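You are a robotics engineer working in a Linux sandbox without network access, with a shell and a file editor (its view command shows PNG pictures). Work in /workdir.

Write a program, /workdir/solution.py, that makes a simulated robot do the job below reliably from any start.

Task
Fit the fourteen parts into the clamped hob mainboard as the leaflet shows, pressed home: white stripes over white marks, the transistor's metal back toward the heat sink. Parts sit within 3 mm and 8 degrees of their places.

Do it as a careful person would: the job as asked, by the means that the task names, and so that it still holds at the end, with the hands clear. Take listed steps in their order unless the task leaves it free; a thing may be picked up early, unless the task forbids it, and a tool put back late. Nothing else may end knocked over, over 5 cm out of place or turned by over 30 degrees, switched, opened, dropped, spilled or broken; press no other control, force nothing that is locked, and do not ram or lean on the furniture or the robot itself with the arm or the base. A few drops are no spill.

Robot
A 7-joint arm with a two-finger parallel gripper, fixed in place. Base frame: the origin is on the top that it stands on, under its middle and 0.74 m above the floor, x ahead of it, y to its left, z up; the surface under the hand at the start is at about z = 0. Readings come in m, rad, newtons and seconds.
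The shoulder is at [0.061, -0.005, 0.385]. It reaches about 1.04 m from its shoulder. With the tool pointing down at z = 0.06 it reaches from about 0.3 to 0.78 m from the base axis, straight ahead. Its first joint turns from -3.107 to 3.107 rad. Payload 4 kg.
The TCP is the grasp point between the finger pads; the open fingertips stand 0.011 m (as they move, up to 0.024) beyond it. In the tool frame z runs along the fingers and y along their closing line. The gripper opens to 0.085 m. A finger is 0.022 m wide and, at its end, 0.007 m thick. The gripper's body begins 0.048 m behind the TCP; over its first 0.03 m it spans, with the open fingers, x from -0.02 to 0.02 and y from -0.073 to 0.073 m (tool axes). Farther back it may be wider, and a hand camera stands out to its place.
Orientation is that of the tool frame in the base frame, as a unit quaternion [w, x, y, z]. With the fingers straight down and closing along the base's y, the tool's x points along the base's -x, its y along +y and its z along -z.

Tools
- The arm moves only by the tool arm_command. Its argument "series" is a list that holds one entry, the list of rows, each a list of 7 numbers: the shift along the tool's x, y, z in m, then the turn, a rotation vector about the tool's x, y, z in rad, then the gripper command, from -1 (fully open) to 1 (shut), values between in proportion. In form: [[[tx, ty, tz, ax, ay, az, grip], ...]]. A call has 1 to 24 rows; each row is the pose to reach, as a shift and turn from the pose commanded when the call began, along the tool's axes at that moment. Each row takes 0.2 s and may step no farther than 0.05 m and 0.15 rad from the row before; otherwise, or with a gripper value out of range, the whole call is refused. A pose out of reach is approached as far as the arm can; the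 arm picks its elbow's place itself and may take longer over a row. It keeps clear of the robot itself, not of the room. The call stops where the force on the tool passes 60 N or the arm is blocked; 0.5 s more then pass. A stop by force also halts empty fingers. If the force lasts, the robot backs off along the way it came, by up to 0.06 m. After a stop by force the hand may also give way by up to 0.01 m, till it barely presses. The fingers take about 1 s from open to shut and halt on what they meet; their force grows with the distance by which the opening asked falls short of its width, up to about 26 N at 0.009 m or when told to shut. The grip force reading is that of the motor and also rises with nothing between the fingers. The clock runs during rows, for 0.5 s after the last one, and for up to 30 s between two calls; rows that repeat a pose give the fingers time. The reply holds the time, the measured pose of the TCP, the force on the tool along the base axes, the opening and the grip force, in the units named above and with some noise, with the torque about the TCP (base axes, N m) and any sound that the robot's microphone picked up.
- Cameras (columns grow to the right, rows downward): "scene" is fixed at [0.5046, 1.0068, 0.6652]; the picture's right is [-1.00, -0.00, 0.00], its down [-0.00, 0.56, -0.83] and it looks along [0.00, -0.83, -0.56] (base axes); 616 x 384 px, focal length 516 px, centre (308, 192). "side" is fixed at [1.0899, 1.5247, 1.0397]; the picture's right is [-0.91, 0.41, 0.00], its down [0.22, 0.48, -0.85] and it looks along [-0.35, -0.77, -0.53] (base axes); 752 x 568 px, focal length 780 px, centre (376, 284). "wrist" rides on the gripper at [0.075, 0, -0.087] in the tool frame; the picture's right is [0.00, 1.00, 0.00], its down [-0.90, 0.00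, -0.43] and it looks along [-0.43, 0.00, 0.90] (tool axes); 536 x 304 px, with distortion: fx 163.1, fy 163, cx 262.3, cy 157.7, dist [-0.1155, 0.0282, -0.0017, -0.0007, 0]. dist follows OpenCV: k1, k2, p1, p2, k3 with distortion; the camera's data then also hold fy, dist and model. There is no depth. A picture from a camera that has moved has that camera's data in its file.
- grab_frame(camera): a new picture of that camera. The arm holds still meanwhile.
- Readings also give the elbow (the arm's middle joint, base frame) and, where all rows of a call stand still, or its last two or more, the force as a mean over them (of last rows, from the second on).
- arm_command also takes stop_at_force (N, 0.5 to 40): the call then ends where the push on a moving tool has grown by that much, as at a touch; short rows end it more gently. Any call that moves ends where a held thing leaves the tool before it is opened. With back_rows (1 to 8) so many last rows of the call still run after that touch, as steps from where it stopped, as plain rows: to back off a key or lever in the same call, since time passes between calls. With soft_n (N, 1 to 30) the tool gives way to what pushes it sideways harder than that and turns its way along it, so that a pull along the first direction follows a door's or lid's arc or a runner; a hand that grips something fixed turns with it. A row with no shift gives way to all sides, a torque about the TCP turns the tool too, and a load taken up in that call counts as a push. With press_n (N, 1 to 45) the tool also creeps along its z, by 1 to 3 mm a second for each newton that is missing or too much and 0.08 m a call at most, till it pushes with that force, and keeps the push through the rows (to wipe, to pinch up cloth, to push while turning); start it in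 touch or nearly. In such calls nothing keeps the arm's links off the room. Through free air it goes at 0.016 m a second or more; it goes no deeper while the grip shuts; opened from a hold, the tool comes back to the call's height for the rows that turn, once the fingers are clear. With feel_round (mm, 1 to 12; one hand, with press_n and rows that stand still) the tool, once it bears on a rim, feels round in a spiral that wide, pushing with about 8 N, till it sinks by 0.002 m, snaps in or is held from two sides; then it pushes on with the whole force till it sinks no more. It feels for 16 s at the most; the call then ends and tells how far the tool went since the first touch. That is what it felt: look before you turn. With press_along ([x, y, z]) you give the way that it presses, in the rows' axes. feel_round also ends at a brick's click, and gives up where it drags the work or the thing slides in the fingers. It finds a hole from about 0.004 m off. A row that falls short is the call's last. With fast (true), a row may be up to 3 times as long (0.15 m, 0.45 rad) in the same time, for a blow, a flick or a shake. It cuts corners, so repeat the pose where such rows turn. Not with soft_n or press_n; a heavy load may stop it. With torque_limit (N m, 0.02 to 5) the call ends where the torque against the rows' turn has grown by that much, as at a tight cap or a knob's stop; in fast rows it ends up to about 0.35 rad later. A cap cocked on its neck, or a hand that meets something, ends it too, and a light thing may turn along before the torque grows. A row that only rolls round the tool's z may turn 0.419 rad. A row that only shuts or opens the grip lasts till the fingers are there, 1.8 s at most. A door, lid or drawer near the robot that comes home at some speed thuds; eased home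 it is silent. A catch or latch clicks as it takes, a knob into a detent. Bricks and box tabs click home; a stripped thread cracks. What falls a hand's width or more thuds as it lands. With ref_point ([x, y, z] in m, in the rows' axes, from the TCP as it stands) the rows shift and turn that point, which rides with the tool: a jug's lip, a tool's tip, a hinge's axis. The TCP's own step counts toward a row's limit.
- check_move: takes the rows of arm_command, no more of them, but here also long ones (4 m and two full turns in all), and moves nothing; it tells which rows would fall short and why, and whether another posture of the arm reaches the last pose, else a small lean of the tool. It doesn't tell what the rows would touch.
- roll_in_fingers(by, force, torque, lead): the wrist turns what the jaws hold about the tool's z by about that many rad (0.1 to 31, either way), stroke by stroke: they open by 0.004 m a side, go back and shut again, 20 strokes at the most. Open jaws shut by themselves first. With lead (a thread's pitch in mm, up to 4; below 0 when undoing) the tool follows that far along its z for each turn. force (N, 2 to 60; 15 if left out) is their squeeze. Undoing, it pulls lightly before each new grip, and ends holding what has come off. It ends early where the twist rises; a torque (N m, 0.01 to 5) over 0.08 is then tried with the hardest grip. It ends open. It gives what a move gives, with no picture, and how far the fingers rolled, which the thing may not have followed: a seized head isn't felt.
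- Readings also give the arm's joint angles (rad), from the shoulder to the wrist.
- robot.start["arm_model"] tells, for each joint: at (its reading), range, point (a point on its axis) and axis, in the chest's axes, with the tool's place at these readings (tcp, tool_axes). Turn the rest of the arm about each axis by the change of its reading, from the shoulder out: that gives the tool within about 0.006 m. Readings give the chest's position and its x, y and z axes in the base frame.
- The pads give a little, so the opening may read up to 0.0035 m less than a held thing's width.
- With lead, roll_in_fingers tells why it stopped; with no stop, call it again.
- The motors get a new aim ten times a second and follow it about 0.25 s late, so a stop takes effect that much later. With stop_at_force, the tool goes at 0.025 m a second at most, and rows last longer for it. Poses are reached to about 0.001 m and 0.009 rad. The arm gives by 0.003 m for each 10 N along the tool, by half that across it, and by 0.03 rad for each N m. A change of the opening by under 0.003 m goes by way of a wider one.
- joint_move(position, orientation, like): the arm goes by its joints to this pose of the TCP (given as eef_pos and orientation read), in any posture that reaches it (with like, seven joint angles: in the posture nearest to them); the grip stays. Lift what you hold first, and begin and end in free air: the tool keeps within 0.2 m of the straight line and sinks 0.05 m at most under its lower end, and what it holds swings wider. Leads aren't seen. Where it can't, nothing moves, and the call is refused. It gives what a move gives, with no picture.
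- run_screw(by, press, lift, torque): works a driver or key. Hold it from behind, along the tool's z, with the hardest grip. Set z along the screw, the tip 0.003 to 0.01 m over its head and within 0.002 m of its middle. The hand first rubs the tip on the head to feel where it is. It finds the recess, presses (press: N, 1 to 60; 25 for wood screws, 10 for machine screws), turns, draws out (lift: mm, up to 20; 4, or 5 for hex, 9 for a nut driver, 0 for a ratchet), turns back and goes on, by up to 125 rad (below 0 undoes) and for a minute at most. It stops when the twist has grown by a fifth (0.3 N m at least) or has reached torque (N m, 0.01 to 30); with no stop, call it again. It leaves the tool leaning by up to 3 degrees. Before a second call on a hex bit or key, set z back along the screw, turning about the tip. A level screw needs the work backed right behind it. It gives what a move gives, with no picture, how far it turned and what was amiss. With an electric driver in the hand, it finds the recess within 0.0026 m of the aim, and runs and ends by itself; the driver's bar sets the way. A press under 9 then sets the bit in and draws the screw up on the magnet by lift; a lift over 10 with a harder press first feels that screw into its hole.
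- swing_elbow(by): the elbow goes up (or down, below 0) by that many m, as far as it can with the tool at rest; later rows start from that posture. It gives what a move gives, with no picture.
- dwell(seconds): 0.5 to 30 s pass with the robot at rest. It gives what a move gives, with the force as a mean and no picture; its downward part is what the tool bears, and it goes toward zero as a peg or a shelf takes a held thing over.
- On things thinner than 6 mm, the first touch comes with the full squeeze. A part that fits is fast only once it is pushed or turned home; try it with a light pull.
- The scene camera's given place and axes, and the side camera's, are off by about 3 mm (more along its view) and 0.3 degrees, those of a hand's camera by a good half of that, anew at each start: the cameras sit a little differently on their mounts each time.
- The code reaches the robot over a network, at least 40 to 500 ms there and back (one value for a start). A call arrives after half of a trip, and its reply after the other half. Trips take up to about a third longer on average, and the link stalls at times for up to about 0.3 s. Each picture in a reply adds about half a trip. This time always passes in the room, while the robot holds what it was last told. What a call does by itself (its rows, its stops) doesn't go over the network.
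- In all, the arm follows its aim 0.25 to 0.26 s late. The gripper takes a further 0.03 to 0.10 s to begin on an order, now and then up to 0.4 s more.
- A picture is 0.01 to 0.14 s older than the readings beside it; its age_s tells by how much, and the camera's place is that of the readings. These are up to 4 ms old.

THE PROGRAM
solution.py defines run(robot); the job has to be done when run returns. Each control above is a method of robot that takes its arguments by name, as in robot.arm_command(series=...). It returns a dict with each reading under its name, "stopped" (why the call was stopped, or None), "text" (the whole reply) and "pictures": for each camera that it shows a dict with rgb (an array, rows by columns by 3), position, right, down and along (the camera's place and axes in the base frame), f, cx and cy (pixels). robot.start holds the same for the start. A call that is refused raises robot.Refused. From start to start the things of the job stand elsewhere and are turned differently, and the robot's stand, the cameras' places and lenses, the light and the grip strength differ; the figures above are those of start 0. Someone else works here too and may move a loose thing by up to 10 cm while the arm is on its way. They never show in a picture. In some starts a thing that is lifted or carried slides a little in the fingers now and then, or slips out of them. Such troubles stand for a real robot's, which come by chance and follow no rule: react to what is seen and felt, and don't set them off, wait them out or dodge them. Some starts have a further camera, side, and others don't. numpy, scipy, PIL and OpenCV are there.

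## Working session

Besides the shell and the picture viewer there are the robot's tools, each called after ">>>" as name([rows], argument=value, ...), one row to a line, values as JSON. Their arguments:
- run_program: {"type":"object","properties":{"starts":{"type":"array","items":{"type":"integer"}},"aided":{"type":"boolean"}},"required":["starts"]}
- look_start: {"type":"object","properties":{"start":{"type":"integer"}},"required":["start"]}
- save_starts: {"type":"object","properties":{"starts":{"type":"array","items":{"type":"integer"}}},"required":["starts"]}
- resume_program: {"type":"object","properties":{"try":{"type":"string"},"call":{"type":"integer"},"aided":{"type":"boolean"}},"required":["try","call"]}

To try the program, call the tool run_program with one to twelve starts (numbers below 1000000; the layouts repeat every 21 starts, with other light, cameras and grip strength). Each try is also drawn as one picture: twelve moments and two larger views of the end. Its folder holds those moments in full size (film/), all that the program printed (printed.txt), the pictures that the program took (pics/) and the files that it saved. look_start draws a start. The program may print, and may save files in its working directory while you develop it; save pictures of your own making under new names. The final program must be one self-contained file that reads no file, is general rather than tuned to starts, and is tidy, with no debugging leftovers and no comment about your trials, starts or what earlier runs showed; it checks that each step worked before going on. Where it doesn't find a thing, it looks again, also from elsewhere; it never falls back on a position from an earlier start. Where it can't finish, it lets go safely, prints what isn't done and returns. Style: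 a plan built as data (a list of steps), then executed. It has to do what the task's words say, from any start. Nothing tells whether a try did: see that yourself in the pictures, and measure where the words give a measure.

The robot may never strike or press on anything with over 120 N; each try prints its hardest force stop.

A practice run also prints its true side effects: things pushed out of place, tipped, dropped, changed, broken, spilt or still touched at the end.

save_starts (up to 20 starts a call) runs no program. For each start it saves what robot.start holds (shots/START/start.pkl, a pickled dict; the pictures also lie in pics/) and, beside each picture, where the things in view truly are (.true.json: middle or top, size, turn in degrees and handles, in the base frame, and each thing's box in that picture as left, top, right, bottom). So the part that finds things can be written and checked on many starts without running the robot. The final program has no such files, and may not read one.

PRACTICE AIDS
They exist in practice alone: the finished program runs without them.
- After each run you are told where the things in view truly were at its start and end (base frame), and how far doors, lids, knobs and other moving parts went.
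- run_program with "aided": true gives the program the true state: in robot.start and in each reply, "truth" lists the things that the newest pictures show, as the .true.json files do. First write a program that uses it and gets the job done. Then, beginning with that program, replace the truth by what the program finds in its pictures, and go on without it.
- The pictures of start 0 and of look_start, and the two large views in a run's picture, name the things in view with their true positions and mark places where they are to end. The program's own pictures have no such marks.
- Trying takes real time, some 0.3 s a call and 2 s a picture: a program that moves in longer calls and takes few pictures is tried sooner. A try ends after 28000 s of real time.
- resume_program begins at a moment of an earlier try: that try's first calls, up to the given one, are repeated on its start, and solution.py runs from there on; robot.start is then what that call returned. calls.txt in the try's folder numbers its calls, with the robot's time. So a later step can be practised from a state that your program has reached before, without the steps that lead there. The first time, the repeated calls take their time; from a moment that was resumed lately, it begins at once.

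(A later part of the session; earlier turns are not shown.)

```bash
cd /workdir; cat dev/dbg.py dev/tail.py build.sh dev/w.sh; ls runs/022_start53 runs/022_start53/* | head -40
```

```text
import pickle, time, sys, traceback
np.set_printoptions(precision=4,suppress=True,linewidth=200,legacy='1.25')
LOG=[]; NOTES=[]; TRUTH={}
DBG=open('debug.txt','w')
def debug(*a): print('#%d'%len(LOG),*a,file=DBG,flush=True)
TN={'heat sink':'heat sink','transistor':'power transistor','rectifier':'rectifier module','black capacitor':'black film capacitor','ring choke':'ring choke','transformer':'small transformer','grey capacitor':'grey film capacitor','control card':'control card','relay':'white relay','yellow capacitor':'yellow film capacitor','fuse':'ceramic fuse','buzzer':'buzzer','purple can':'purple can capacitor','blue can':'blue can capacitor'}
def pose_text(scene,part,T): L=inverse(scene.floor())@T; return 'at %s up %s yaw %d'%((apply(L,part.middle)*1000).round(1).tolist(),L[2,:3].round(2).tolist(),np.arctan2(L[1,0],L[0,0])/DEG)
def truth_off(scene,part):
    t=TRUTH.get(TN[part.name]); return 0 if t is None else np.linalg.norm(apply(part.pose,part.centre)-t['centre'])
def truth_text(scene,part,T):
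    t=TRUTH.get(TN[part.name])
    if t is None: return ''
    return 'ERR %s dyaw %d tilt %d/%d'%(((apply(T,part.centre)-t['centre'])*1000).round(1).tolist(),(np.arctan2(T[1,0],T[0,0])/DEG-t['yaw']+90)%360-90,np.arccos(np.clip(T[2,2],-1,1))/DEG,t['tilt'])
def tag(p,job): p.call=len(LOG); p.meta=(len(LOG),job.arm.pose.copy(),job.arm.width); return p
def note(kind,job,part,pictures):
    s=job.scene
    NOTES.append(dict(kind=kind,handled=bool(part and part.handled),around=part and part.lost_at,call=len(LOG),part=part and part.name,pics=[p.meta for p in pictures],gains=job.gains,mount=job.mount,board=s.board.pose,table=(s.table.solids[0].outline,s.table.pose),foams=[f.pose for f in s.foams],tall=[t.pose for t in s.tall],wall=s.tall[1].centre,clutter=s.clutter,poses={p.name:(p.pose,p.fitted) for p in s.parts},truth=dict(TRUTH)))
class Rec:
    def __init__(s,robot):
        s.r=robot; s.start=robot.start; s.Refused=robot.Refused
        for t in s.start.get('truth',[]): TRUTH[t['name']]=t
    def __getattr__(s,name):
        def f(**k):
            if len(LOG)>1500: raise RuntimeError('watchdog')
            try: r=getattr(s.r,name)(**k)
            except s.Refused as e: LOG.append((name,k,{})); debug('REFUSED',name,e); raise
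            LOG.append((name,k,{a:b for a,b in r.items() if a!='pictures'}))
            for t in r.get('truth',[]): TRUTH[t['name']]=t
            if r.get('stopped') and 'stop_at_force' not in k: debug('STOP',r['stopped'],r['force'])
            if r.get('heard') and r['heard']!='snap': debug('HEARD',r['heard'])
            return r
        return f

def inhand(job,part,held):
    if 'Fake' in str(type(job.robot)): return
    TRUTH.pop(TN[part.name],None); p=job.picture(); T=job.arm.pose@held; t=TRUTH.get(TN[part.name])
    note('inhand',job,part,[p]); NOTES[-1]['held']=held
    if t is not None:
        a=unit(job.arm.pose[:3,1]*(1,1,0)); M=np.c_[a,np.cross(Z,a),Z]
        debug('inhand',part.name,((t['centre']-apply(T,part.centre))*1000@M).round(1),'dyaw',round((t['yaw']-np.arctan2(T[1,0],T[0,0])/DEG+90)%180-90),'tilt',t['tilt'],'toolz',(job.arm.pose[:3,2]@M).round(1),'match',job.scene.match(part,T,[p]))

_run=run
def run(robot):
    t0=time.time()
    try: _run(Rec(robot))
    except Exception: traceback.print_exc(file=sys.stdout); traceback.print_exc(file=DBG)
    finally:
        pickle.dump((LOG,NOTES),open('log.pkl','wb')); print('cpu',round(time.process_time()),'wall',round(time.time()-t0),'calls',len(LOG))
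#!/bin/bash
cd /workdir; cat src/a_geom.py dev/dbg.py $(ls src/[b-z]_*.py) "$@" dev/tail.py > solution.py; python3 -m py_compile solution.py
#!/bin/bash
# w.sh RUN PART : the log lines of a part's attempts
awk -v p="$2" '/=====/{on=index($0,"===== "p)>0} on{print}' /workdir/runs/$1/debug.txt | grep -v "travel\|=====\| map \| spot \|descend\|slide\|it sank\|NOWAY\|DETOUR\|${3:-zzzz}" | sed -E "s/stopped in row [0-9]+: the force on the tool changed.*/touch/; s/; the commanded pose is now the measured one//; s/([0-9]\.[0-9]{3})[0-9]+/\1/g; s/ None$//; s/, /,/g; s/  +/ /g; s/-?0\.0([],])/0\1/g; s/\.0([],])/\1/g; s/\{'name.*'centre': //; s/'size.*'yaw'/yaw/; s/'//g; s/ $2//; s/TROUBLE/!!/" | cut -c1-190
runs/022_start53/calls.txt
runs/022_start53/debug.txt
runs/022_start53/film.png
runs/022_start53/log.pkl
runs/022_start53/printed.txt
runs/022_start53/solution.py

runs/022_start53:
calls.txt
debug.txt
film.png
log.pkl
printed.txt
solution.py
```

```bash
cd /workdir; cat src/h_plan.py
```

```text
# ---------------------------------------------------------------- planning a part's next move

PLAY = 4 * MM
TIGHT_PLAY = 2 * MM
GRAZE = 0.9 * MM * Z  # the fingers may come this much nearer to what is under them
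OVER_CLIPS = 10.2 * MM
SHIFTING_TILTS = (0, 15, -15, 30, -30, 42, -42, -50, -58)
GREATEST_LEAN = 59 * DEG
STAGING_TIERS = (  # the hand's sideways rolls, the fingers' play, their clearance and the least spread of their contact
    ((0,), PLAY, 1.5 * MM, 1.5 * MM), ((0,), TIGHT_PLAY, 0.7 * MM, 0.8 * MM),
    ((8, -8, 15, -15, 22, -22), 2 * PLAY, 1.5 * MM, 1.2 * MM), ((0,), MM, -0.7 * MM, 0.6 * MM))
BARE_TABLE = Obstacles([])
FOAM_EDGE = Obstacles([(frame(at=0.1 * Y), (0.1, 0.1, FOAM_TOP))])


@dataclass
class Move:
    """A grip, the room that the fingers get on each side before they shut, and the part's pose then and at the end."""
    score: float
    grip: Grip
    play: float
    source: np.ndarray
    goal: np.ndarray


@dataclass
class Rest:
    """A way for a part to rest: its pose at a site, what stands round it there, and the moves that lead on, or even fit it."""
    pose: np.ndarray
    around: Obstacles
    exits: list
    fits: bool
    worth: float


class Planner:
    def __init__(self, scene, kinematics, part):
        self.scene, self.kinematics, self.part, self.obstacles = scene, kinematics, part, scene.obstacles([part])
        self.rests = {}

    def ease(self, pose, axes):
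        """How well the arm reaches the part at this pose with these tool axes, and the place above it."""
        tool = pose @ frame(axes, self.part.middle - 0.015 * axes[:, 2])
        return min(self.kinematics.ease(tool), self.kinematics.ease(shifted(tool, 0.06 * Z)))

    def reaches(self, tool):
        return all(self.kinematics.postures(shifted(tool, height * Z)) for height in (0, 0.05))

    def doubt(self, axes):
        """A grip like one that has failed is tried last."""
        return 2.5 * sum(np.trace(axes.T @ other) > 2.85 for other in self.part.failed)

    def fittings(self, pose, around, reachable=True):
        """Moves from this pose straight to the seat, the best first."""
        part, options, moves = self.part, [], []
        for axes, _ in tool_axes(part, pose, (0,) if part.shape == 'rod' else (0, 15, -15, 30, -30, 45, -50, -56, -61, -65)):
            upright = 1 if part.shape == 'rod' else -axes[2, 2]
            for seat in self.scene.seats(part) if upright > np.cos(46 * DEG) and abs(axes[2, 1]) < 0.5 or part.shape == 'rod' else ():
                if part.shape == 'rod':
                    seat = shifted(seat, Z * OVER_CLIPS) @ turned(frame(), X * np.arctan2(pose[2, 1], pose[2, 2]), part.middle)
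                ease = min(self.ease(seat, axes), self.ease(pose, axes) if reachable else 1)
                if ease > 0.05:
                    options.append((3 * ease + 7 * upright - self.doubt(axes), axes, seat))
        for score, axes, seat in sorted(options, key=lambda option: -option[0]):
            if len(moves) < 6:
                grip = best_grip(part, axes, [(shifted(pose, GRAZE), around, PLAY, 1.5 * MM), (seat, self.obstacles, TIGHT_PLAY, 0.6 * MM)], 1.1 * MM)
                if grip and self.reaches(seat @ grip.hand) and (not reachable or self.reaches(pose @ grip.hand)):
                    moves.append(Move(score + grip.hold - 2 * (grip.width > 0.06), grip, PLAY, pose, seat))
        return sorted(moves, key=lambda move: -move.score)

    def slants(self):
        """The part's directions that may point up when it is leant on a foam block's edge."""
        part = self.part
        angle = (58 if part.thin else 42) * DEG
        return [np.array([0, side * np.cos(angle), np.sin(angle)]) for side in (1, -1)
                if part.shape in ('box', 'ring') and not part.stands and part.size[2] * np.sin(angle) > FOAM_TOP + 2 * MM]

    def ways_to_rest(self, axis, on_side):
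        """The part's directions that may point up when fingers closing along this axis set it down."""
        part, up = self.part, self.part.pose[2, :3]
        if part.shape == 'rod':
            return [unit(up * (0, 1, 1))]
        if part.shape == 'can':
            sides = tube_skin(1, [0], 8) if abs(axis[2]) > 0.5 else [np.cross(Z, axis), np.cross(axis, Z)]
        else:
            sides = [Y, -Y] + [X, -X] * int(part.shape == 'box' and (abs(up[0]) > 0.6 or part.size[1] > 0.01)) + self.slants()
        ends = [-Z] * int(part.shape == 'can' or not self.topples(up) and (up[2] < -0.6 or abs(up[0]) > 0.6)) + [Z] * int(part.stands and up[2] > 0.6)
        tipped = [unit(up * (1, 0, 1) + 0.6 * side * Y) for side in (1, -1) if self.topples(up)]
        return [way for way in [*sides, *self.overturned(up), *ends * (not on_side)] if abs(way @ axis) < 0.1] + tipped

    def overturned(self, up):
        """The up direction with which a thin part that lies like this falls from its pins onto its other side."""
        return [unit(Z - 0.3 * np.sign(up[1]) * Y)] * int(self.part.thin and abs(up[1]) > 0.6)

    def overturnings(self, pose, around):
        """Moves that turn a thin part over from this pose."""
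        grips = [best_grip(self.part, axes, [(shifted(pose, GRAZE), around, PLAY, 1.5 * MM)], 1.1 * MM)
                 for axes, _ in tool_axes(self.part, pose, SHIFTING_TILTS) for up in self.overturned(pose[2, :3])
                 if -axes[:, 2] @ up > np.cos(GREATEST_LEAN)]
        return sorted((Move(grip.hold, grip, PLAY, pose, None) for grip in grips if grip), key=lambda move: -move.score)

    def topples(self, up):
        """Tells whether the part, with this direction up, stands on a narrow side and falls flat once it is tipped."""
        part = self.part
        return part.shape in ('box', 'ring') and abs(up[1]) < 0.6 and up[2] < 0.25 and part.size[1] < 0.5 * np.abs(up * (1, 0, 1)) @ part.size

    def laid(self, up, propped):
        """The part's pose with this direction up, on the bare table or propped on an edge that runs along x."""
        part, R = self.part, swing(up, Z)
        pose = resting(part, (turn(np.pi * (propped and R[1, 2] < 0) * Z) @ R)[None], np.zeros(3), 0)[0]
        points = apply(pose, part.fine[0])
        return shifted(pose, -Y * points[points[:, 2] < FOAM_TOP, 1].max()) if propped else pose

    def rest(self, up):
        """What comes of setting the part down with this direction up; a propped part settles at half a right angle."""
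        part, key, propped = self.part, tuple(up.round(1)), 0.3 < up[2] < 0.9
        if key not in self.rests:
            pose, around = self.laid(up, propped), FOAM_EDGE if propped else BARE_TABLE
            falls = abs(up[1]) > 0.25 and (self.topples(up) or up[2] > 0.9)
            settled = self.laid(unit(np.sign(up)), True) if propped else pose
            slants = [slant for slant in self.slants() if (abs(up[1]) > 0.9 or falls) and slant[1] * up[1] > 0]
            if exits := [] if falls else self.fittings(settled, around, False):
                worth = 0.5 * exits[0].score - 1.8 * propped - abs(up[0]) * (part.shape == 'box')
            elif part.shape == 'can':
                worth = -1.5 if up[2] < -0.9 or up @ part.pose[2, :3] < 0.9 else -4
            elif slants and self.rest(slants[0]).fits:
                worth = -1.5
            else:
                worth = -2.5 if self.overturnings(settled, around) else -4
            fits, exits = bool(exits), exits or self.overturnings(settled, around) * (worth == -2.5)
            self.rests[key] = Rest(pose, around, exits, fits, worth - 2 * sum(up @ other > 0.95 for other in part.rested))
        return self.rests[key]

    def edges(self):
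        """Free sites along the foam blocks' edges, with y pointing into the block."""
        scene, sites = self.scene, []
        for foam, quarter, along in itertools.product(scene.foams, range(4), (0, 0.025, -0.025, 0.045, -0.045)):
            out = FOAM_SIZE[1 - quarter % 2] / 2
            site = foam.pose @ frame(turn(quarter * 90 * DEG * Z)) @ frame(at=(along, -out, -FOAM_TOP))
            room = scene.obstacles([self.part, foam]).distances(apply(site, [(0, -0.012, 0.01), (0, 0.012, 0.025)])).min()
            if room > self.part.radius + 0.012 and scene.on_table(site[:3, 3], 0.07):
                sites.append(site)
        return sites

    def spots(self):
        """Free places on the table, the best first."""
        points = Sheet(self.scene.floor(), (0.96, 0.66), 0.03).points.reshape(-1, 3)
        room = self.obstacles.distances(points + 0.01 * Z).min(0) - self.part.radius
        reach = np.linalg.norm(points[:, :2] - self.kinematics.shoulder[:2], axis=1)
        cost = (np.linalg.norm(points - self.scene.seats(self.part)[0][:3, 3], axis=1) + 0.3 * np.linalg.norm(points - self.part.pose[:3, 3], axis=1)
                - 6 * np.minimum(room, 0.05) + 2 * np.maximum(np.abs(reach - 0.5) - 0.1, 0))
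        order = np.argsort(cost)
        return points[order][(self.scene.on_table(points, 0.1) & (room > 0.015))[order]][:40]

    def setting_down(self, grip, rest):
        """The best free place for this way of resting, from which one of its exits can be taken."""
        def room(pose, grip):
            tool = pose @ grip.hand
            tool = shifted(tool, (3 + 7 * abs(tool[2, 1])) * MM * Z)
            return self.obstacles.shortfall(tool, [min(grip.width + 0.02, STROKE)], 3 * MM, 6 * MM) <= 0

        found = []
        groups = [self.edges()] if rest.around is FOAM_EDGE else [[frame(turn(yaw * DEG * Z), spot) for yaw in range(0, 360, 30)] for spot in self.spots()]
        for number, sites in enumerate(groups):
            for pose in (site @ rest.pose for site in sites):
                ease = self.ease(pose, grip.hand[:3, :3])
                if ease > 0.15 and room(pose, grip):
                    distance, turning = gap(pose, self.part.pose)
                    onward = [move.score + 5 * after for move in rest.exits[:4]
                              if (after := self.ease(pose, move.grip.hand[:3, :3])) > 0.15 and room(pose, move.grip)]
                    if onward or not rest.exits:
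                        found.append((3 * ease + max(onward, default=0) - 0.15 * turning - distance - 0.03 * number, pose))
            if found and number >= 9:
                break
        return max(found, key=lambda item: item[0])[1] if found else None

    def shifts(self, on_side, rolls):
        """Ways to take the part up and lay it down, the best first; a hand rolled sideways tips the part as it shuts."""
        part, options = self.part, []
        for (axes, tilt), roll in itertools.product(tool_axes(part, part.pose, SHIFTING_TILTS), rolls):
            source = turned(part.pose, roll * DEG * np.cross(Z, part.pose[:3, :3] @ axes[:, 1]), apply(part.pose, part.middle))
            ease = self.ease(source, axes)
            for up in self.ways_to_rest(axes[:, 1], on_side) if ease > 0 else ():
                lean = np.arccos(np.clip(-axes[:, 2] @ up, -1, 1))
                if lean < GREATEST_LEAN:
                    rest = self.rest(up)
                    cost = (tilt * DEG) ** 2 + lean ** 2 + 0.2 * abs(roll) + 2.5 * abs(axes[2, 1]) + self.doubt(axes)
                    options.append((rest.worth + 3 * ease - cost, axes, source, rest))
        return sorted(options, key=lambda option: -option[0])

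    def staging(self, on_side=False):
        """The best move that sets the part down elsewhere, so that it can be fitted from there."""
        for worth, (rolls, play, clear, least) in itertools.product((-2, -3, -np.inf), STAGING_TIERS):
            grips, counts = [], collections.Counter()
            for score, axes, source, rest in self.shifts(on_side, rolls):
                if len(grips) < 12 and counts[id(rest)] < 5 and rest.worth > worth:
                    places = [(shifted(source, GRAZE * clear / (1.5 * MM)), self.obstacles, play, clear), (rest.pose, rest.around, PLAY, MM)]
                    grip = best_grip(self.part, axes, places, least)
                    if grip and self.reaches(source @ grip.hand):
                        grips.append((score + 0.7 * grip.hold - 2 * (grip.width > 0.06), grip, source, rest))
                        counts[id(rest)] += 1
            for score, grip, source, rest in sorted(grips, key=lambda item: -item[0]):
                goal = self.setting_down(grip, rest)
                if goal is not None:
                    return Move(score, grip, play, source, goal)
        return None

    def pushing(self):
        """A tool pose beside the part, and a shift by which the shut fingertips push it from there toward more room."""
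        part, obstacles, options = self.part, self.obstacles, []
        middle, skin, tips = apply(part.pose, part.middle), apply(part.pose, part.skin), finger_points(0)
        low, high, tips = skin[:, 2].min(), skin[:, 2].max(), tips[tips[:, 2] > fingertip(0) - 0.02]
        ring = np.vstack([tube_skin(part.radius + room, [low + 5 * MM]) for room in (0, 0.006, 0.012)]) + middle * (1, 1, 0)
        for way, reach in itertools.product(tube_skin(1, [0], 16) @ self.scene.board.pose[:3, :3].T, (0.012, 0.025, 0.04, 0.06)):
            path = np.linspace(0 * way, reach * way, 7)
            squeeze = [-obstacles.distances(skin + shift + MM * Z).min() for shift in path]
            gain = (obstacles.distances(ring + path[-1]).min(0) > 0).mean() - reach - 60 * max(max(squeeze) - max(squeeze[0], 0), 0)
            for quarter, lean, aside in lattice(range(4), (0, 16, -16, 32, -32), (0, 6, -6)):
                axes = np.stack([way, np.cross(way, Z), -Z], 1)
                R = turn(quarter * 90 * DEG * Z) @ axes @ turn(lean * DEG * Y)
                behind = ((skin - middle) @ way).min() - (tips @ R.T @ way).max() - 3 * MM
                at = middle + axes @ (behind, aside * MM - fingertip(0) * R[:, 2] @ axes[:, 1], 0)
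                cost = 0.005 * abs(lean) + 0.01 * abs(aside) + self.doubt(part.pose[:3, :3].T @ R)
                options.append((gain - cost, frame(R, (*at[:2], -(tips @ R[2]).min())), path))
        for _, tool, path in sorted(options, key=lambda option: -option[0]):
            for start in (shifted(tool, height * Z) for height in np.arange(low + 1.5 * MM, high - 2.5 * MM, 3 * MM)):
                if all(obstacles.shortfall(shifted(start, shift), [0], 0.7 * MM, 4 * MM) <= 0 for shift in path[[0, 6, 3, 1, 5]]):
                    if self.reaches(start) and self.reaches(shifted(start, path[-1])):
                        return start, path[-1] + 5 * MM * unit(path[-1])
                    break
        return None

    def pressing(self, seat, start):
        """The tool's pose with the shut fingertips on top of the part at this seat, and the point that bears on it."""
        part, options = self.part, []
        for yaw, lean in lattice((90, -90, 0, 180), (0, 8, -8, 16, -16, 26, -26)):
            axes = turn(yaw * DEG * Z) @ DOWNWARD @ turn(lean * DEG * Y)
            tip = np.array([-np.sign(axes[2, 0].round(3)) * PAD / 2 * (part.shape in ('box', 'can')), 0, fingertip(0)])
            tool = seat @ frame(axes, part.size[2] * Z - axes @ tip)
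            lack = self.obstacles.shortfall(tool, [0], 1.2 * MM, 5 * MM)
            ease = min(self.kinematics.ease(tool), self.kinematics.ease(shifted(tool, 0.04 * Z)), 0.2)
            cost = 0.004 * abs(lean) + 0.05 * (yaw in (0, 180)) + 300 * max(lack, 0) + 0.005 * gap(tool, start)[1]
            options.append((ease - cost, tool, tip))
        return max(options, key=lambda option: option[0])[1:]
```

```bash
cd /workdir; cat runs/022_start47/printed.txt | tail -50; find runs -name "pics" -type d | head; du -sh runs shots
```

```text
rectifier: it is not where it seemed to be; trying again
rectifier: it is not to be seen; trying again
rectifier: it is not where it seemed to be; trying again
rectifier: it is not where it seemed to be; trying again
ring choke: it slipped out of the fingers; trying again
transformer: it is not where it seemed to be; trying again
transformer: the fingers find no hold on it; trying again
transformer: the fingers find no hold on it; trying again
transformer: the fingers find no hold on it; trying again
buzzer: it slipped out of the fingers; trying again
buzzer: the fingers met something; trying again
buzzer: it slipped out of the fingers; trying again
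buzzer: the fingers met something; trying again
buzzer: it is not where it seemed to be; trying again
buzzer: the arm finds no way there; trying again
buzzer: the arm finds no way there; trying again
buzzer: the fingers met something; trying again
buzzer: the arm finds no way there; trying again
buzzer: the arm finds no way there; trying again
buzzer: the arm finds no way there; trying again
Not done: the buzzer is not fitted
purple can: it is not where it seemed to be; trying again
Traceback (most recent call last):
  File "solution.py", line 2166, in run
    try: _run(Rec(robot))
         ~~~~^^^^^^^^^^^^
  File "solution.py", line 2155, in run
    action(*arguments)
    ~~~~~~^^^^^^^^^^^^
  File "solution.py", line 2135, in fit
    self.advance(part)
    ~~~~~~~~~~~~^^^^^^
  File "solution.py", line 2108, in advance
    guess = self.inspect(part)
  File "solution.py", line 1818, in inspect
    self.search(part)
    ~~~~~~~~~~~^^^^^^
  File "solution.py", line 1809, in search
    self.scene.spot(pictures, [part], 0.22, place, (0.4, 0.4), (5, 14, 23, 32) if part.handled else (5,))
    ~~~~~~~~~~~~~~~^^^^^^^^^^^^^^^^^^^^^^^^^^^^^^^^^^^^^^^^^^^^^^^^^^^^^^^^^^^^^^^^^^^^^^^^^^^^^^^^^^^^^^
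  File "solution.py", line 1248, in spot
    self.pick_out(part, pictures, sheet, layers, evidence.reshape(-1, *ground.shape), prior, least * part.plainness)
                                                 ^^^^^^^^^^^^^^^^
AttributeError: 'float' object has no attribute 'reshape'
cpu 1415 wall 4630 calls 1203
771M	runs
141M	shots
```

```bash
cd /workdir; dev/w.sh 022_start47 buzzer "hover" | cut -c1-170 | head -120
```

```text
#848 inspect 3 (0.53,0.67,0.003,False,at [237.3,197.3,13] up [0,0,1] yaw -77,ERR [-0.2,0.9,0] dyaw -59 tilt 0/0)
#855 inspect 5 (0.44,0.59,0.001,False,at [236.9,197.1,13] up [0,0,1] yaw 176,ERR [-0.1,1.3,0] dyaw 194 tilt 0/0)
#855 move set_down 5.6 2.3 0.016 0.004 [[-0.5,0.9,0],[0.6,0.3,-0.7]] at [255,225,7.9] up [-0.87,-0.5,0] yaw -104
#865 shut 0.015 0.016 [-0.728 0.210 -0.434] [-0.02 0.25 -0.09]
#867 STOP stopped in row 8: the held thing left the tool [0.3,0.5,-0.2]
#867 SHORT [-1.3 1.12 -0.29 1.64 -0.38 0.93 -0.09] time: 2301.7
eef_pos: [0.364,-0.257,0.065]
orientation: [-0.344,0.68,-0.638,-0.114]
force: [0.3,0.5,-0.2]
wrist_torque: [-0.02,0,-0.05]
width: 0.0
grasp_force: 26.7
joint angles: [-1.3,
#869 !! it slipped out of the fingers
#887 inspect 3 (0.52,0.57,0.032,False,at [225.4,182.4,7] up [0,0,-1] yaw 82,ERR [-0.4,0.8,0] dyaw 184 tilt 179/180)
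#887 move set_down 1.8 2.9 0.016 0.004 [[0,1,0],[0,0,1]] at [255,225,7] up [0,0,-1] yaw 75
#892 early [ 0.150 0.650 13.784] [-0.4 0.4 -0.2]
#893 !! the fingers met something
#904 inspect 3 (0.52,0.6,0.04,False,at [225.6,182.4,7] up [0,0,-1] yaw 76,ERR [-0.5,0.6,0] dyaw 178 tilt 179/180)
#904 move set_down 1.8 2.9 0.016 0.004 [[-0.5,0.9,0],[0,0,1]] at [255,225,7] up [0,0,-1] yaw 75
#914 shut 0.016 0.016 [-0.350 -0.199 0.515] [ 0.05 -0.03 0.25]
#918 down [-0.204 0.501 0.1 ] [1. 0.4 1. ] touch
#929 inspect 3 (0.61,0.61,0.028,False,at [255.2,224.3,7] up [0,0,-1] yaw 72,ERR [-0.8,1.1,0] dyaw 174 tilt 179/180)
#929 move set_down 4.7 1.2 0.016 0.002 [[-1,0,0],[0,-0.8,0.6]] at [315,195,8] up [0,1,0] yaw 105
#937 shut 0.015 0.016 [-0.312 -0.641 0.697] [ 0.05 -0.05 -0.06]
#942 down [-0.245 -0.197 0.137 ] [-0.3 0. -0.3] touch
#951 inspect 3 (0.53,0.61,0.083,False,at [314.9,193.4,8] up [0,1,0] yaw 105,ERR [-0.5,0.3,0] dyaw 180 tilt 89/90)
#951 move plug_in 7.6 1.2 0.016 0.004 [[-1,0,0],[0,-0.6,-0.8]] at [93,-42,27] up [0,0,1] yaw 0
#959 shut 0.015 0.016 [-0.171 -0.170 -0.090] [-0.21 -0.03 0.11]
#961 STOP stopped in row 22: the held thing left the tool [0.1,-0.4,1.2]
#961 HEARD thud
#961 SHORT [-1.04 0.63 -0.43 1.88 -0.01 0.88 0.19] time: 2535.2
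eef_pos: [0.374,-0.187,0.196]
orientation: [-0.16,0.958,-0.234,-0.037]
force: [0.1,-0.4,1.2]
wrist_torque: [0.02,0,0.01]
width: 0.0
grasp_force: 26.6
joint angles: [-1.044,
#963 !! it slipped out of the fingers
#977 NO VIEW [ 0.499 -0.274 0.007] [ 0.608 -0.793 0.8 ]
#977 inspect 2 (0.37,0.43,0.004,False,at [171.8,315.9,8] up [0.08,1,0] yaw -7,ERR [-0.2,0.9,0] dyaw 182 tilt 89/90)
#984 NO VIEW [ 0.498 -0.274 0.008 ] [0.793 0.608 0.8 ]
#984 inspect 3 (0.33,0.4,0.047,False,at [171.8,315.7,8] up [-0.02,1,0] yaw -7,ERR [-0.4,1,0] dyaw 182 tilt 89/90)
#984 move set_down 2.7 1.4 0.020 0.002 [[0,0,1],[-0.8,-0.7,0]] at [255,225,8] up [0.71,0.71,0] yaw 90
#989 early [ -2.616 0.918 486.435] [-0.9 0.8 0.8]
#991 !! the fingers met something
#991 NO TRAVEL [0.729 0.331 0. ] [0. 0. 1.]
#997 NO TRAVEL [ 0.135 -0.262 0. ] [0. 0. 1.]
#1001 NO TRAVEL [ 0.078 -0.035 0. ] [0. 0. 1.]
#1044 NO VIEW [ 0.211 -0.112 0.014 ] [-0.636 0.636 1. ]
#1044 errors []
#1044 SURVEY 2729.4 11 [] 27
#1044 NO TRAVEL [ 0.495 -0.277 0.010] [0. 0. 1.8]
#1048 NO VIEW [ 0.495 -0.277 0.010] [0.958 0.286 0.8 ]
#1048 inspect 1 (0.11,0.24,0.009,True,at [175.6,315,10.6] up [-0.53,0.49,-0.69] yaw -94,ERR [-7.6,1.1,4.7] dyaw 95 tilt 133/90)
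#1048 !! it is not where it seemed to be
#1051 NO VIEW [ 0.498 -0.274 0.02 ] [-0.072 -0.494 1. ]
#1051 NO VIEW [ 0.498 -0.274 0.02 ] [0.464 0.184 1. ]
#1058 NO VIEW [ 0.499 -0.275 0.008 ] [ 0.552 -0.833 0.8 ]
#1058 inspect 2 (0.31,0.4,0.002,False,at [172,315.9,7.9] up [-0.54,0.84,0] yaw -5,ERR [-0.3,0.9,-0.1] dyaw 184 tilt 89/90)
#1065 NO VIEW [ 0.498 -0.274 0.007] [0.833 0.552 0.8 ]
#1065 inspect 3 (0.28,0.37,0.044,False,at [171.9,315.7,8] up [-0.04,1,0] yaw -5,ERR [-0.3,1,0] dyaw 184 tilt 89/90)
#1065 move set_down -1.0 0.1 0.020 0.008 [[0,0,-1],[-0.6,-0.8,0]] at [285,255,8] up [0.71,0.71,0] yaw 60
#1065 !! the arm finds no way there
#1074 NO VIEW [ 0.498 -0.274 0.008 ] [ 0.638 -0.769 0.8 ]
#1074 inspect 2 (0.34,0.46,0.006,False,at [172,315.9,8] up [0.03,1,0] yaw -5,ERR [-0.3,0.8,0] dyaw 184 tilt 89/90)
#1076 NO VIEW [ 0.498 -0.274 0.008 ] [0.769 0.638 0.8 ]
#1076 inspect 3 (0.29,0.46,0.028,False,at [172.2,315.7,8] up [0.05,1,0] yaw -5,ERR [-0.6,0.7,0] dyaw 184 tilt 89/90)
#1076 move set_down -2.9 0.6 0.020 0.008 [[0,0,1],[-0.5,-0.8,0]] at [255,255,8] up [0.71,0.71,0] yaw 90
#1076 !! the arm finds no way there
#1081 NO VIEW [ 0.498 -0.274 0.008 ] [ 0.633 -0.773 0.8 ]
#1081 inspect 2 (0.25,0.4,0.026,False,at [172,316.4,8] up [0.02,1,0] yaw -6,ERR [-0.1,0.4,0] dyaw 183 tilt 89/90)
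#1084 NO VIEW [ 0.499 -0.275 0.008 ] [0.773 0.633 0.8 ]
#1084 inspect 3 (0.28,0.43,0.02,False,at [172.1,315.9,8] up [-0.06,-1,0] yaw 173,ERR [-0.5,0.7,0] dyaw 3 tilt 89/90)
#1084 move set_down 1.4 -0.5 0.020 0.002 [[0,0,1],[0.8,0.6,0]] at [255,225,8] up [-0.71,-0.71,0] yaw -89
#1090 early [ 1.147 5.164 484.665] [-0.4 -0.5 0.9]
#1092 !! the fingers met something
#1092 NO TRAVEL [0.729 0.331 0. ] [0. 0. 1.]
#1094 NO TRAVEL [0.397 0.070 0. ] [0. 0. 1.]
#1096 NO TRAVEL [ 0.135 -0.262 0. ] [0. 0. 1.]
#1098 NO TRAVEL [ 0.305 -0.375 0. ] [0. 0. 1.]
#1100 NO TRAVEL [ 0.078 -0.035 0. ] [0. 0. 1.]
#1102 NO TRAVEL [0.503 0.388 0. ] [0. 0. 1.]
#1104 NO TRAVEL [0.842 0.161 0. ] [0. 0. 1.]
#1106 NO TRAVEL [0.397 0.070 0.02 ] [-0.261 -0.302 1. ]
#1108 NO TRAVEL [0.397 0.070 0.02 ] [0.261 0.302 1. ]
#1110 NO TRAVEL [0.376 0.218 0.01 ] [0. 0. 1.]
#1112 NO TRAVEL [0.559 0.402 0.01 ] [0. 0. 1.]
#1114 NO TRAVEL [0.786 0.176 0.01 ] [0. 0. 1.]
#1116 NO TRAVEL [0.545 0.048 0.01 ] [0. 0. 1.]
#1136 NO VIEW [ 0.213 -0.109 0.014 ] [-0.863 0.253 1. ]
#1136 errors []
#1136 SURVEY 3058.6 5 [] 21
#1148 NO VIEW [ 0.5 -0.276 0.008 ] [0.806 0.590 0.8 ]
#1148 inspect 2 (0.22,0.32,0.006,False,at [171.7,316,7.9] up [-0.18,-0.98,0] yaw 173,ERR [-0.1,0.9,-0.1] dyaw 3 tilt 89/90)
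#1148 NO VIEW [ 0.499 -0.274 0.007] [ 0.590 -0.806 0.8 ]
#1151 inspect 3 (0.24,0.32,0.005,False,at [171.6,315.9,7.9] up [0.13,0.99,0] yaw -7,ERR [-0.1,1,-0.1] dyaw 182 tilt 89/90)
#1151 nudge at [171.6,315.9,7.9] up [0.13,0.99,0] yaw -7 [-12.020 -12.020 0. ] 0.003
#1151 !! the arm finds no way there
#1156 NO VIEW [ 0.499 -0.274 0.007] [ 0.606 -0.795 0.8 ]
#1156 inspect 2 (0.29,0.39,0.004,False,at [171.8,316.3,7.9] up [0.11,0.99,0] yaw -7,ERR [0.1,0.6,-0.1] dyaw 182 tilt 89/90)
#1162 NO VIEW [ 0.499 -0.275 0.007] [0.795 0.606 0.8 ]
#1162 inspect 3 (0.24,0.34,0.014,False,at [171.7,316.1,8] up [0.02,1,0] yaw -7,ERR [0,0.8,0] dyaw 182 tilt 89/90)
#1162 nudge at [171.7,316.1,8] up [0.02,1,0] yaw -7 [-12.020 -12.020 0. ] 0.003
#1162 !! the arm finds no way there
#1171 NO VIEW [ 0.499 -0.274 0.008 ] [ 0.610 -0.792 0.8 ]
#1171 inspect 2 (0.28,0.41,0.001,False,at [172,315.8,8] up [-0.66,0.75,0] yaw -6,ERR [-0.4,0.9,0] dyaw 183 tilt 89/90)
#1177 NO VIEW [ 0.498 -0.274 0.008 ] [0.792 0.610 0.8 ]
#1177 inspect 3 (0.23,0.35,0.015,False,at [171.8,315.7,7.9] up [0.12,0.99,0] yaw -7,ERR [-0.4,1,-0.1] dyaw 182 tilt 89/90)
#1177 nudge at [171.8,315.7,7.9] up [0.12,0.99,0] yaw -7 [-12.020 -12.020 0. ] 0.003
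#1177 !! the arm finds no way there
#1185 NO VIEW [ 0.498 -0.274 0.007] [ 0.615 -0.788 0.8 ]
#1185 inspect 2 (0.28,0.44,0.006,False,at [172.1,315.9,8] up [-0.1,-1,0] yaw 172,ERR [-0.4,0.7,0] dyaw 2 tilt 89/90)
#1191 NO VIEW [ 0.498 -0.274 0.008 ] [0.788 0.615 0.8 ]
#1191 inspect 3 (0.25,0.37,0.028,False,at [172.2,315.9,8] up [0,1,0] yaw -5,ERR [-0.5,0.6,0] dyaw 184 tilt 89/90)
#1191 nudge at [172.2,315.9,8] up [0,1,0] yaw -5 [-17. 0. 0.] 0.003
#1194 nudged [ 3.1 3.7 -0.4] [ 0.4 -1. -0.4]
```

```bash
cd /workdir; grep -n "NOWAY\|NO TRAVEL\|SHORT\|DETOUR\|REFUSED\|STOP" runs/022_start47/debug.txt | tail -60 | cut -c1-220
```

```text
710:#997 NO TRAVEL [ 0.1354 -0.2621  0.    ] [0. 0. 1.] None
713:#1001 NOWAY 0
714:#1001 NO TRAVEL [ 0.0789 -0.0358  0.    ] [0. 0. 1.] None
727:#1034 DETOUR 3 0.15 [-1.63  0.75  0.57  2.23 -0.75  0.66 -2.69] [ 0.4   0.75  0.53  2.24 -0.78  0.65 -2.76]
737:#1044 NOWAY 6
738:#1044 NO TRAVEL [ 0.4951 -0.2773  0.0105] [0.  0.  1.8] None
753:#1058 DETOUR 4 0.07 [-0.87  0.83  0.05  2.01 -0.75  0.44  2.38] [-0.51  1.11  0.8   1.72 -1.36  1.36 -0.37]
757:#1065 NOWAY 4
760:#1065 DETOUR 3 0.14 [-0.52  1.06  0.76  1.75 -1.33  1.32 -0.38] [-1.14  0.92 -0.44  1.98  0.89  0.19  0.02]
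768:#1076 NOWAY 5
784:#1092 NOWAY 5
785:#1092 NO TRAVEL [0.7296 0.3317 0.    ] [0. 0. 1.] None
786:#1094 NOWAY 2
787:#1094 NO TRAVEL [0.3971 0.0702 0.    ] [0. 0. 1.] None
788:#1096 NOWAY 0
789:#1096 NO TRAVEL [ 0.1354 -0.2621  0.    ] [0. 0. 1.] None
790:#1098 NOWAY 4
791:#1098 NO TRAVEL [ 0.3051 -0.3753  0.    ] [0. 0. 1.] None
792:#1100 NOWAY 0
793:#1100 NO TRAVEL [ 0.0789 -0.0358  0.    ] [0. 0. 1.] None
794:#1102 NOWAY 4
795:#1102 NO TRAVEL [0.5033 0.3883 0.    ] [0. 0. 1.] None
796:#1104 NOWAY 5
797:#1104 NO TRAVEL [0.8426 0.1619 0.    ] [0. 0. 1.] None
798:#1106 NOWAY 7
799:#1106 NO TRAVEL [0.3971 0.0702 0.02  ] [-0.2615 -0.3027  1.    ] None
800:#1108 NOWAY 3
801:#1108 NO TRAVEL [0.3971 0.0702 0.02  ] [0.2615 0.3027 1.    ] None
802:#1110 NOWAY 4
803:#1110 NO TRAVEL [0.376  0.2187 0.01  ] [0. 0. 1.] None
804:#1112 NOWAY 3
805:#1112 NO TRAVEL [0.5599 0.4024 0.01  ] [0. 0. 1.] None
806:#1114 NOWAY 5
807:#1114 NO TRAVEL [0.7861 0.1761 0.01  ] [0. 0. 1.] None
808:#1116 NOWAY 4
809:#1116 NO TRAVEL [0.5456 0.0489 0.01  ] [0. 0. 1.] None
813:#1128 DETOUR 3 0.15 [-1.59  0.5  -0.13  2.37  0.23  0.28 -2.68] [ 0.08  0.72  0.55  2.26 -0.63  0.62 -2.55]
824:#1140 DETOUR 5 0.06 [-0.51  1.    0.61  1.78  2.01 -0.88 -0.55] [-0.73  0.99  0.42  1.69  2.01 -1.09  2.64]
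831:#1151 NOWAY 8
838:#1156 DETOUR 3 0.07 [-1.17  0.88 -0.37  1.99  0.06  0.35  1.65] [-0.73  0.99  0.42  1.68 -1.13  1.09 -0.5 ]
842:#1162 NOWAY 8
845:#1162 DETOUR 3 0.1 [-0.74  0.98  0.41  1.69 -1.11  1.08 -0.51] [-1.14  0.92 -0.44  1.98  0.89  0.19  0.02]
849:#1171 DETOUR 3 0.07 [-0.94  0.78 -0.13  2.3   0.82 -0.14  0.03] [-0.99  0.94  0.    1.68 -0.82  0.84 -0.7 ]
853:#1177 NOWAY 8
856:#1177 DETOUR 3 0.1 [-0.98  0.94  0.01  1.69 -0.83  0.84 -0.69] [-1.14  0.92 -0.44  1.98  0.89  0.19  0.02]
860:#1185 DETOUR 3 0.07 [-0.9   0.78 -0.09  2.3   0.84 -0.18  0.01] [-0.99  0.94 -0.    1.68 -0.82  0.84 -0.71]
868:#1196 NOWAY 6
869:#1196 NO TRAVEL [0.7191 0.2329 0.0059] [0.  0.  1.8] None
870:#1197 NOWAY 7
871:#1197 NO TRAVEL [0.7191 0.2329 0.0059] [-0.8983  0.4394  0.8   ] None
872:#1198 NOWAY 6
873:#1198 NO TRAVEL [0.7191 0.2329 0.0059] [ 0.8983 -0.4394  0.8   ] None
877:#1199 NOWAY 5
878:#1199 NO TRAVEL [0.7186 0.234  0.02  ] [0. 0. 1.] None
879:#1200 NOWAY 4
880:#1200 NO TRAVEL [0.7186 0.234  0.02  ] [-0.4556 -0.2061  1.    ] None
881:#1201 NOWAY 5
882:#1201 NO TRAVEL [0.7186 0.234  0.02  ] [ 0.4062 -0.2915  1.    ] None
883:#1202 NOWAY 5
884:#1202 NO TRAVEL [0.7186 0.234  0.02  ] [0.0493 0.4976 1.    ] None
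```

View /workdir/runs/022_start47/film.png

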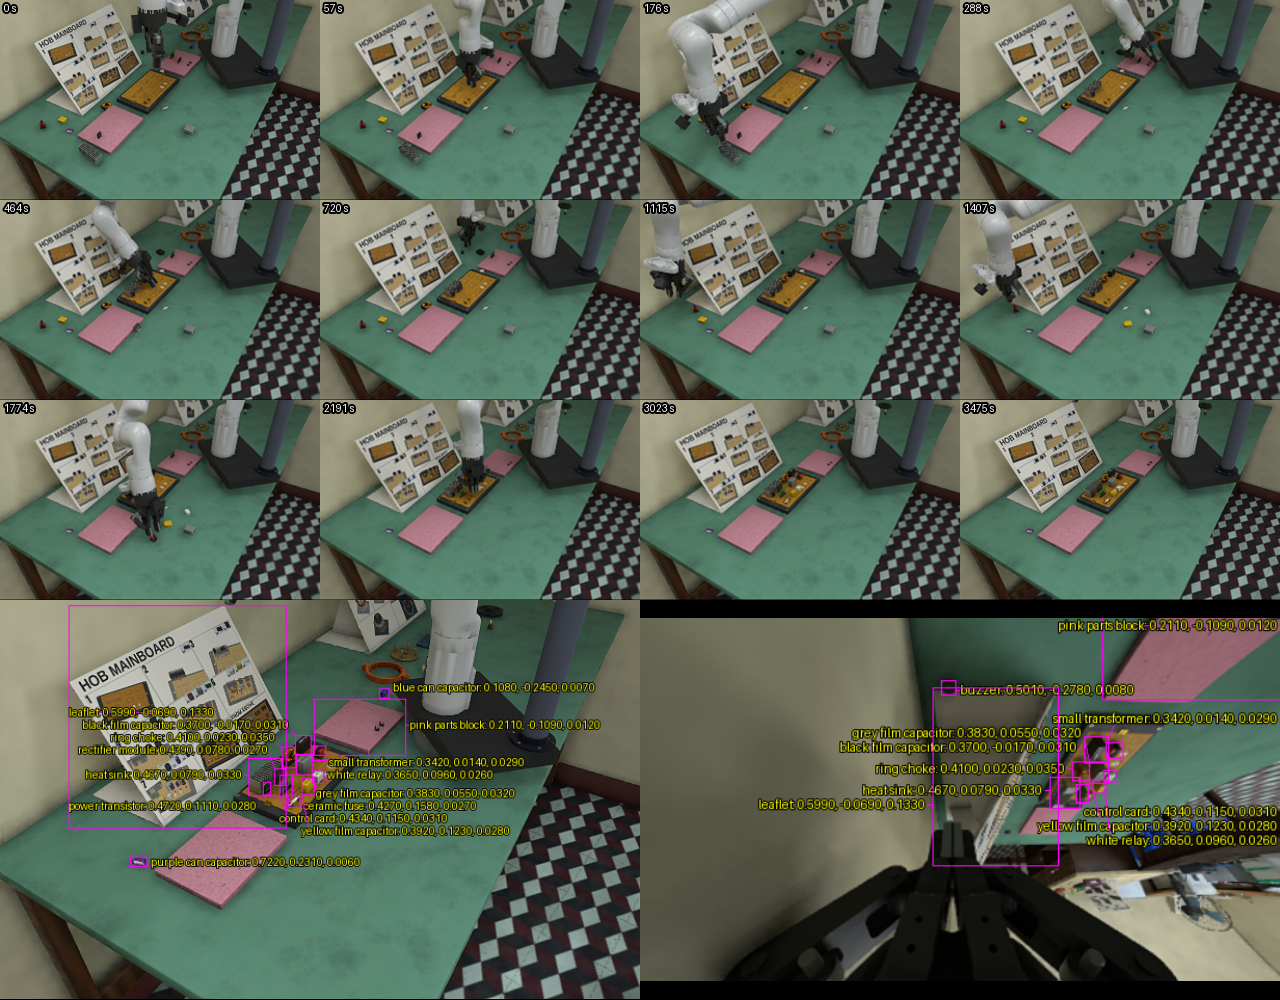

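```bash
cd /workdir; cat dev/lib.py | cut -c1-260; cat dev/fk.py | cut -c1-260; find / -name "*.png" -path "*runs*" -not -name film.png 2>/dev/null | head
```

```text
import sys,pickle,glob,time,os
os.environ['OPENBLAS_NUM_THREADS']='1'; os.environ['OMP_NUM_THREADS']='1'
for f in sorted(glob.glob('/workdir/src/[a-z]_*.py')): exec(compile(open(f).read(),f,'exec'))
cv2.setNumThreads(1)
np.set_printoptions(precision=4,suppress=True,linewidth=200,legacy='1.25')
exec([l for l in open('/workdir/dev/dbg.py') if l.startswith('TN')][0])
def debug(*a): pass
RUNS=sorted(glob.glob('/workdir/runs/00[89]_*'),key=lambda r:int(r.split('start')[1])%21)
def load(run):
    L=pickle.load(open(run+'/log.pkl','rb')); gains=white_balance(np.vstack([e['pic']['rgb'] for e in L[:2]]))
    for e in L: e['P']=Picture(e['pic'],gains,Thing(hand_solids(e['width']),e['tool']))
    return L
def truth_of(L,name,i):
    for e in L[i::-1]+L[i:]:
        for t in e['truth']:
            if t['name']==name: return t
def scenery(L,board):
    out=[Thing(board_solids(),board)]; seen=[]
    for e in L:
        for t in e['truth']:
            if 'pink' in t['name'] and not any(np.linalg.norm(np.subtract(t['centre'],s))<0.05 for s in seen):
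                seen.append(t['centre']); out.append(Thing([block('pink',190,146,0,14)],frame(turn(t['yaw']*DEG*Z),(*t['centre'][:2],board[2,3]-0.02))))
            if t['name']=='leaflet' and abs(apply(inverse(board),t['centre'])[0])<0.2 and not any(np.linalg.norm(np.subtract(t['centre'],s))<0.05 for s in seen):
                seen.append(t['centre']); out.append(Thing([Solid('any',[(-96,0),(96,0),(39,265)],-210,210,0)],frame(turn(t['yaw']*DEG*Z),(*t['centre'][:2],board[2,3]-0.02))))
    return out
def overlay(P,part,pose,size=200,others=[]):
    c=apply(pose,part.centre); v=c-P.pose[:3,3]; z=unit(v); x=unit(np.cross(z,Z)) if z[2]>-0.99 else unit(np.cross(z,X)); y=np.cross(z,x)
    s=Sheet(frame(np.stack([x,y,z],1),c),(2.6*part.radius,)*2,2.6*part.radius/size)
    im=np.clip(255*(np.nan_to_num(P.sample(s.points))/200).clip(0)**0.75,0,255).astype(np.uint8)
    eye=apply(inverse(pose),P.pose[:3,3]); h=part.cast(eye,apply(inverse(pose),s.points.reshape(-1,3))-eye)
    lab=np.where(np.isfinite(h.min(0)),np.array([part.paints.index(q.paint) for q in part.solids])[h.argmin(0)]+1,0).reshape(size,size).astype(np.uint8)
    edge=(cv2.dilate(lab,np.ones((2,2)))!=cv2.erode(lab,np.ones((2,2)))); im[edge]=im[edge]*0.4+np.array([255,0,255])*0.6
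    return im
def sheet(tiles,cols,name='v/a.png'):
    tiles=list(tiles)
    while len(tiles)%cols: tiles.append(np.zeros_like(tiles[0]))
    cv2.imwrite(name,np.vstack([np.hstack(tiles[i:i+cols]) for i in range(0,len(tiles),cols)])[...,::-1])

exec(''.join(l for l in open('/workdir/dev/dbg.py') if l.startswith('def pose_text')))

def note(*a): pass
def inhand(*a): pass
def truth_text(*a): return ''
def truth_off(*a): return 0
def tag(p,j): return p

import json
class Run:
    """A program run's pictures and notes."""
    def __init__(s,name):
        s.L,s.N=pickle.load(open(f'/workdir/runs/{name}/log.pkl','rb'))
        fs=sorted(glob.glob(f'/workdir/runs/{name}/pics/*_wrist.png'),key=lambda f:int(f.split('/')[-1].split('_')[0]))[1:]
        s.files=dict(zip([i+1 for i,(n,k,r) in enumerate(s.L) if n=='grab_frame'],fs)); s.start=int(name.split('start')[1])
    def state(s,call):
        r=[r for n,k,r in s.L[:call] if 'eef_pos' in r][-1]; w,x,y,z=r['orientation']
        return frame(Rotation.from_quat([x,y,z,w]).as_matrix(),r['eef_pos']),r['width']
    def note(s,call): return ([n for n in s.N if n['call']<=call] or s.N[:1])[-1]
    def picture(s,call):
        call=min(s.files,key=lambda c:abs(c-call)); n=s.note(call); f=s.files[call]; d=json.load(open(f[:-3]+'json')); d['rgb']=cv2.imread(f)[...,::-1]
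        T,w=s.state(call); return Picture(d,n['gains'],Thing(hand_solids(w),T)).mounted(n['mount'])
    def scene(s,call): return scene_of(s.note(call))
def layout(k):
    n=pickle.load(open(f'/workdir/v/scene{k}.pkl','rb')); return scene_of(n),n['start']
def scene_of(n):
        S=Scene(); S.board.pose=n['board']; S.table=Thing([Solid('table',n['table'][0]/MM,-30,0)],n['table'][1])
        S.foams=[Thing(foam_solids(),p) for p in n['foams']]; S.clutter=n['clutter']
        S.tall[1:]=[Thing([block('any',3000,100,0,900,y=n['wall'][1]/MM)],n['tall'][1]),Thing(leaflet_solids(),n['tall'][2])]
        for p in S.parts: p.pose,p.fitted=n['poses'][p.name]
        return S
exec(open('/workdir/dev/lib.py').read())
from multiprocessing import Pool
class Fake:
    class Refused(Exception): pass
    def __init__(s,i):
        s.start=pickle.load(open(f'/workdir/shots/{i}/start.pkl','rb')); s.kin=Kinematics(s.start); s.q=np.array(s.start['joint angles'])
        w,x,y,z=s.start['orientation']; s.T=frame(Rotation.from_quat([x,y,z,w]).as_matrix(),s.start['eef_pos']); s.w=0.085; s.block=0; s.t=0; s.n=dict(j=0)
    def reply(s,**k):
        x,y,z,w=Rotation.from_matrix(s.T[:3,:3]).as_quat()
        return dict(dict(time=round(s.t),eef_pos=s.T[:3,3].tolist(),orientation=[w,x,y,z],force=[0,0,0],wrist_torque=[0,0,0],width=s.w,stopped=None,text='',**{'joint angles':s.q}),**k)
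    def arm_command(s,series,**o):
        T0=s.T; last=np.eye(4); assert 1<=len(series[0])<=24
        if o.get('stop_at_force') in (2,2.5) and len(series[0])>5: return s.reply(stopped='touch')
        for r in series[0]:
            S=frame(turn(r[3:6]),r[:3]); d,a=gap(last,S); assert d<=0.05 and a<=0.15,(d,a); last=S
            q=s.kin.track(s.q,[T0@S]); s.t+=0.2
            if q is None: s.n['short']=s.n.get('short',0)+1; return s.reply(text='out of reach')
            s.q=q; s.T=T0@S; s.w=max((1-r[6])/2*STROKE,s.block if r[6]==1 else 0)
            if r[6]<1: s.block=0
        s.t+=0.8
        if 'press_n' in o: return s.reply(heard='snap' if s.w<1e-4 else None)
        return s.reply()
    def joint_move(s,position,orientation,like):
        w,x,y,z=orientation; s.T=frame(Rotation.from_quat([x,y,z,w]).as_matrix(),position); s.q=np.array(like); s.n['j']+=1; return s.reply()
def one(k):
    global debug,print
    log=[]; debug=lambda *a: log.append(a); print=lambda *a: log.append(('P',)+a)
    S,n=layout(k); F=Fake(n); J=Job(F); J.scene=S; rng=np.random.default_rng(k+int(os.environ.get('SEED',0)))
    def inspect(p):
        return Estimate(p.pose,1,1,0.0 if p.name=='buzzer' else 0.1,lean_of(p,p.pose)>6*DEG)
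    J.inspect=inspect; J.picture=lambda *a:None; S.match=lambda *a:1; J.feel_holes=lambda h,p,f: J.descend(h,p,[5])
    pk=J.pick
    def pick(p,m):
        J.arm.open_to(0.02); F.block=0
        oo=J.arm.open_to
        def ot(w,wait=0):
            if w==0: F.block=m.grip.width
            oo(w,wait)
        J.arm.open_to=ot
        try: return pk(p,m)
        finally: J.arm.open_to=oo
    J.pick=pick
    sd=J.set_down
    def set_down(p,h,m): sd(p,h,m); p.pose=m.goal
    J.set_down=set_down
    out=[]
    for p in S.parts:
        if os.environ.get('SEED'):
            up=p.rests[rng.integers(len(p.rests))] if rng.random()<0.3 else turn(rng.random()*6.3*Z)@Y if p.shape=='can' else Y*rng.choice([1,-1])
            up=Y if up[2]>0.9 and not p.stands else up
            for _ in range(200):
                at=apply(S.floor(),rng.uniform(-1,1,3)*(0.3,0.17,0)); lv=S.ground(at[None])[0]
                T=resting(p,(turn(rng.random()*6.3*Z)@swing(up,Z))[None],at,lv)[0]
                if lv<0.021 and S.obstacles([p]).distances(apply(shifted(T,0.002*Z),p.skin)).min()>0.001 and np.ptp(S.ground(apply(T,p.hull)))==0 and np.linalg.norm(at)>0.3: break
            p.pose=T
        if p.pose is None: out.append(p.name+':-'); continue
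        t=time.time(); i0=len(log); keep=p.pose
        for i in range(5):
            try: J.advance(p)
            except Trouble as e:
                log.append(('T',str(e)[:18]))
                if p.pose is None: break
            if p.fitted: break
        if not p.fitted: p.pose=S.seats(p)[0]; p.fitted=True; log.append(('T','FAILED '+pose_text(S,p,keep)))
        d=''
        for a in log[i0:]:
            if a[0]=='move':
                up=eval(a[8].split('up ')[1].split(' yaw')[0])
                d+=('' if a[1]==p.name else a[1])+('F' if a[2]!='set_down' else 'P' if 0.3<up[2]<0.95 else 'T' if up[2]<-0.9 else 'E' if abs(up[0])>0.9 and p.shape!='can' else 's')+('%.0f'%a[4] if a[4]<2 else '')+('t%d'%(a[6]*1000) if a[6]<PLAY else '')+('z' i
            if a[0]=='T': d+='<'+a[1]+'>'
            if a[0]=='top touch' and a[3]>9: d+='L%d'%a[3]
        if d not in('F','sF'): out.append(f'{p.name[:6]}:{d}'+(f'({time.time()-t:.0f}s)' if time.time()-t>40 else ''))
    pickle.dump(log,open(f'v/fk{k}.pkl','wb'))
    return f'{k} {F.n} '+' '.join(out)
with Pool(2) as pool:
    for o in pool.imap(one,[k for k in range(21) if k!=18] if sys.argv[1]=='all' else eval(sys.argv[1])): sys.stdout.write(o+'\n'); sys.stdout.flush()
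```

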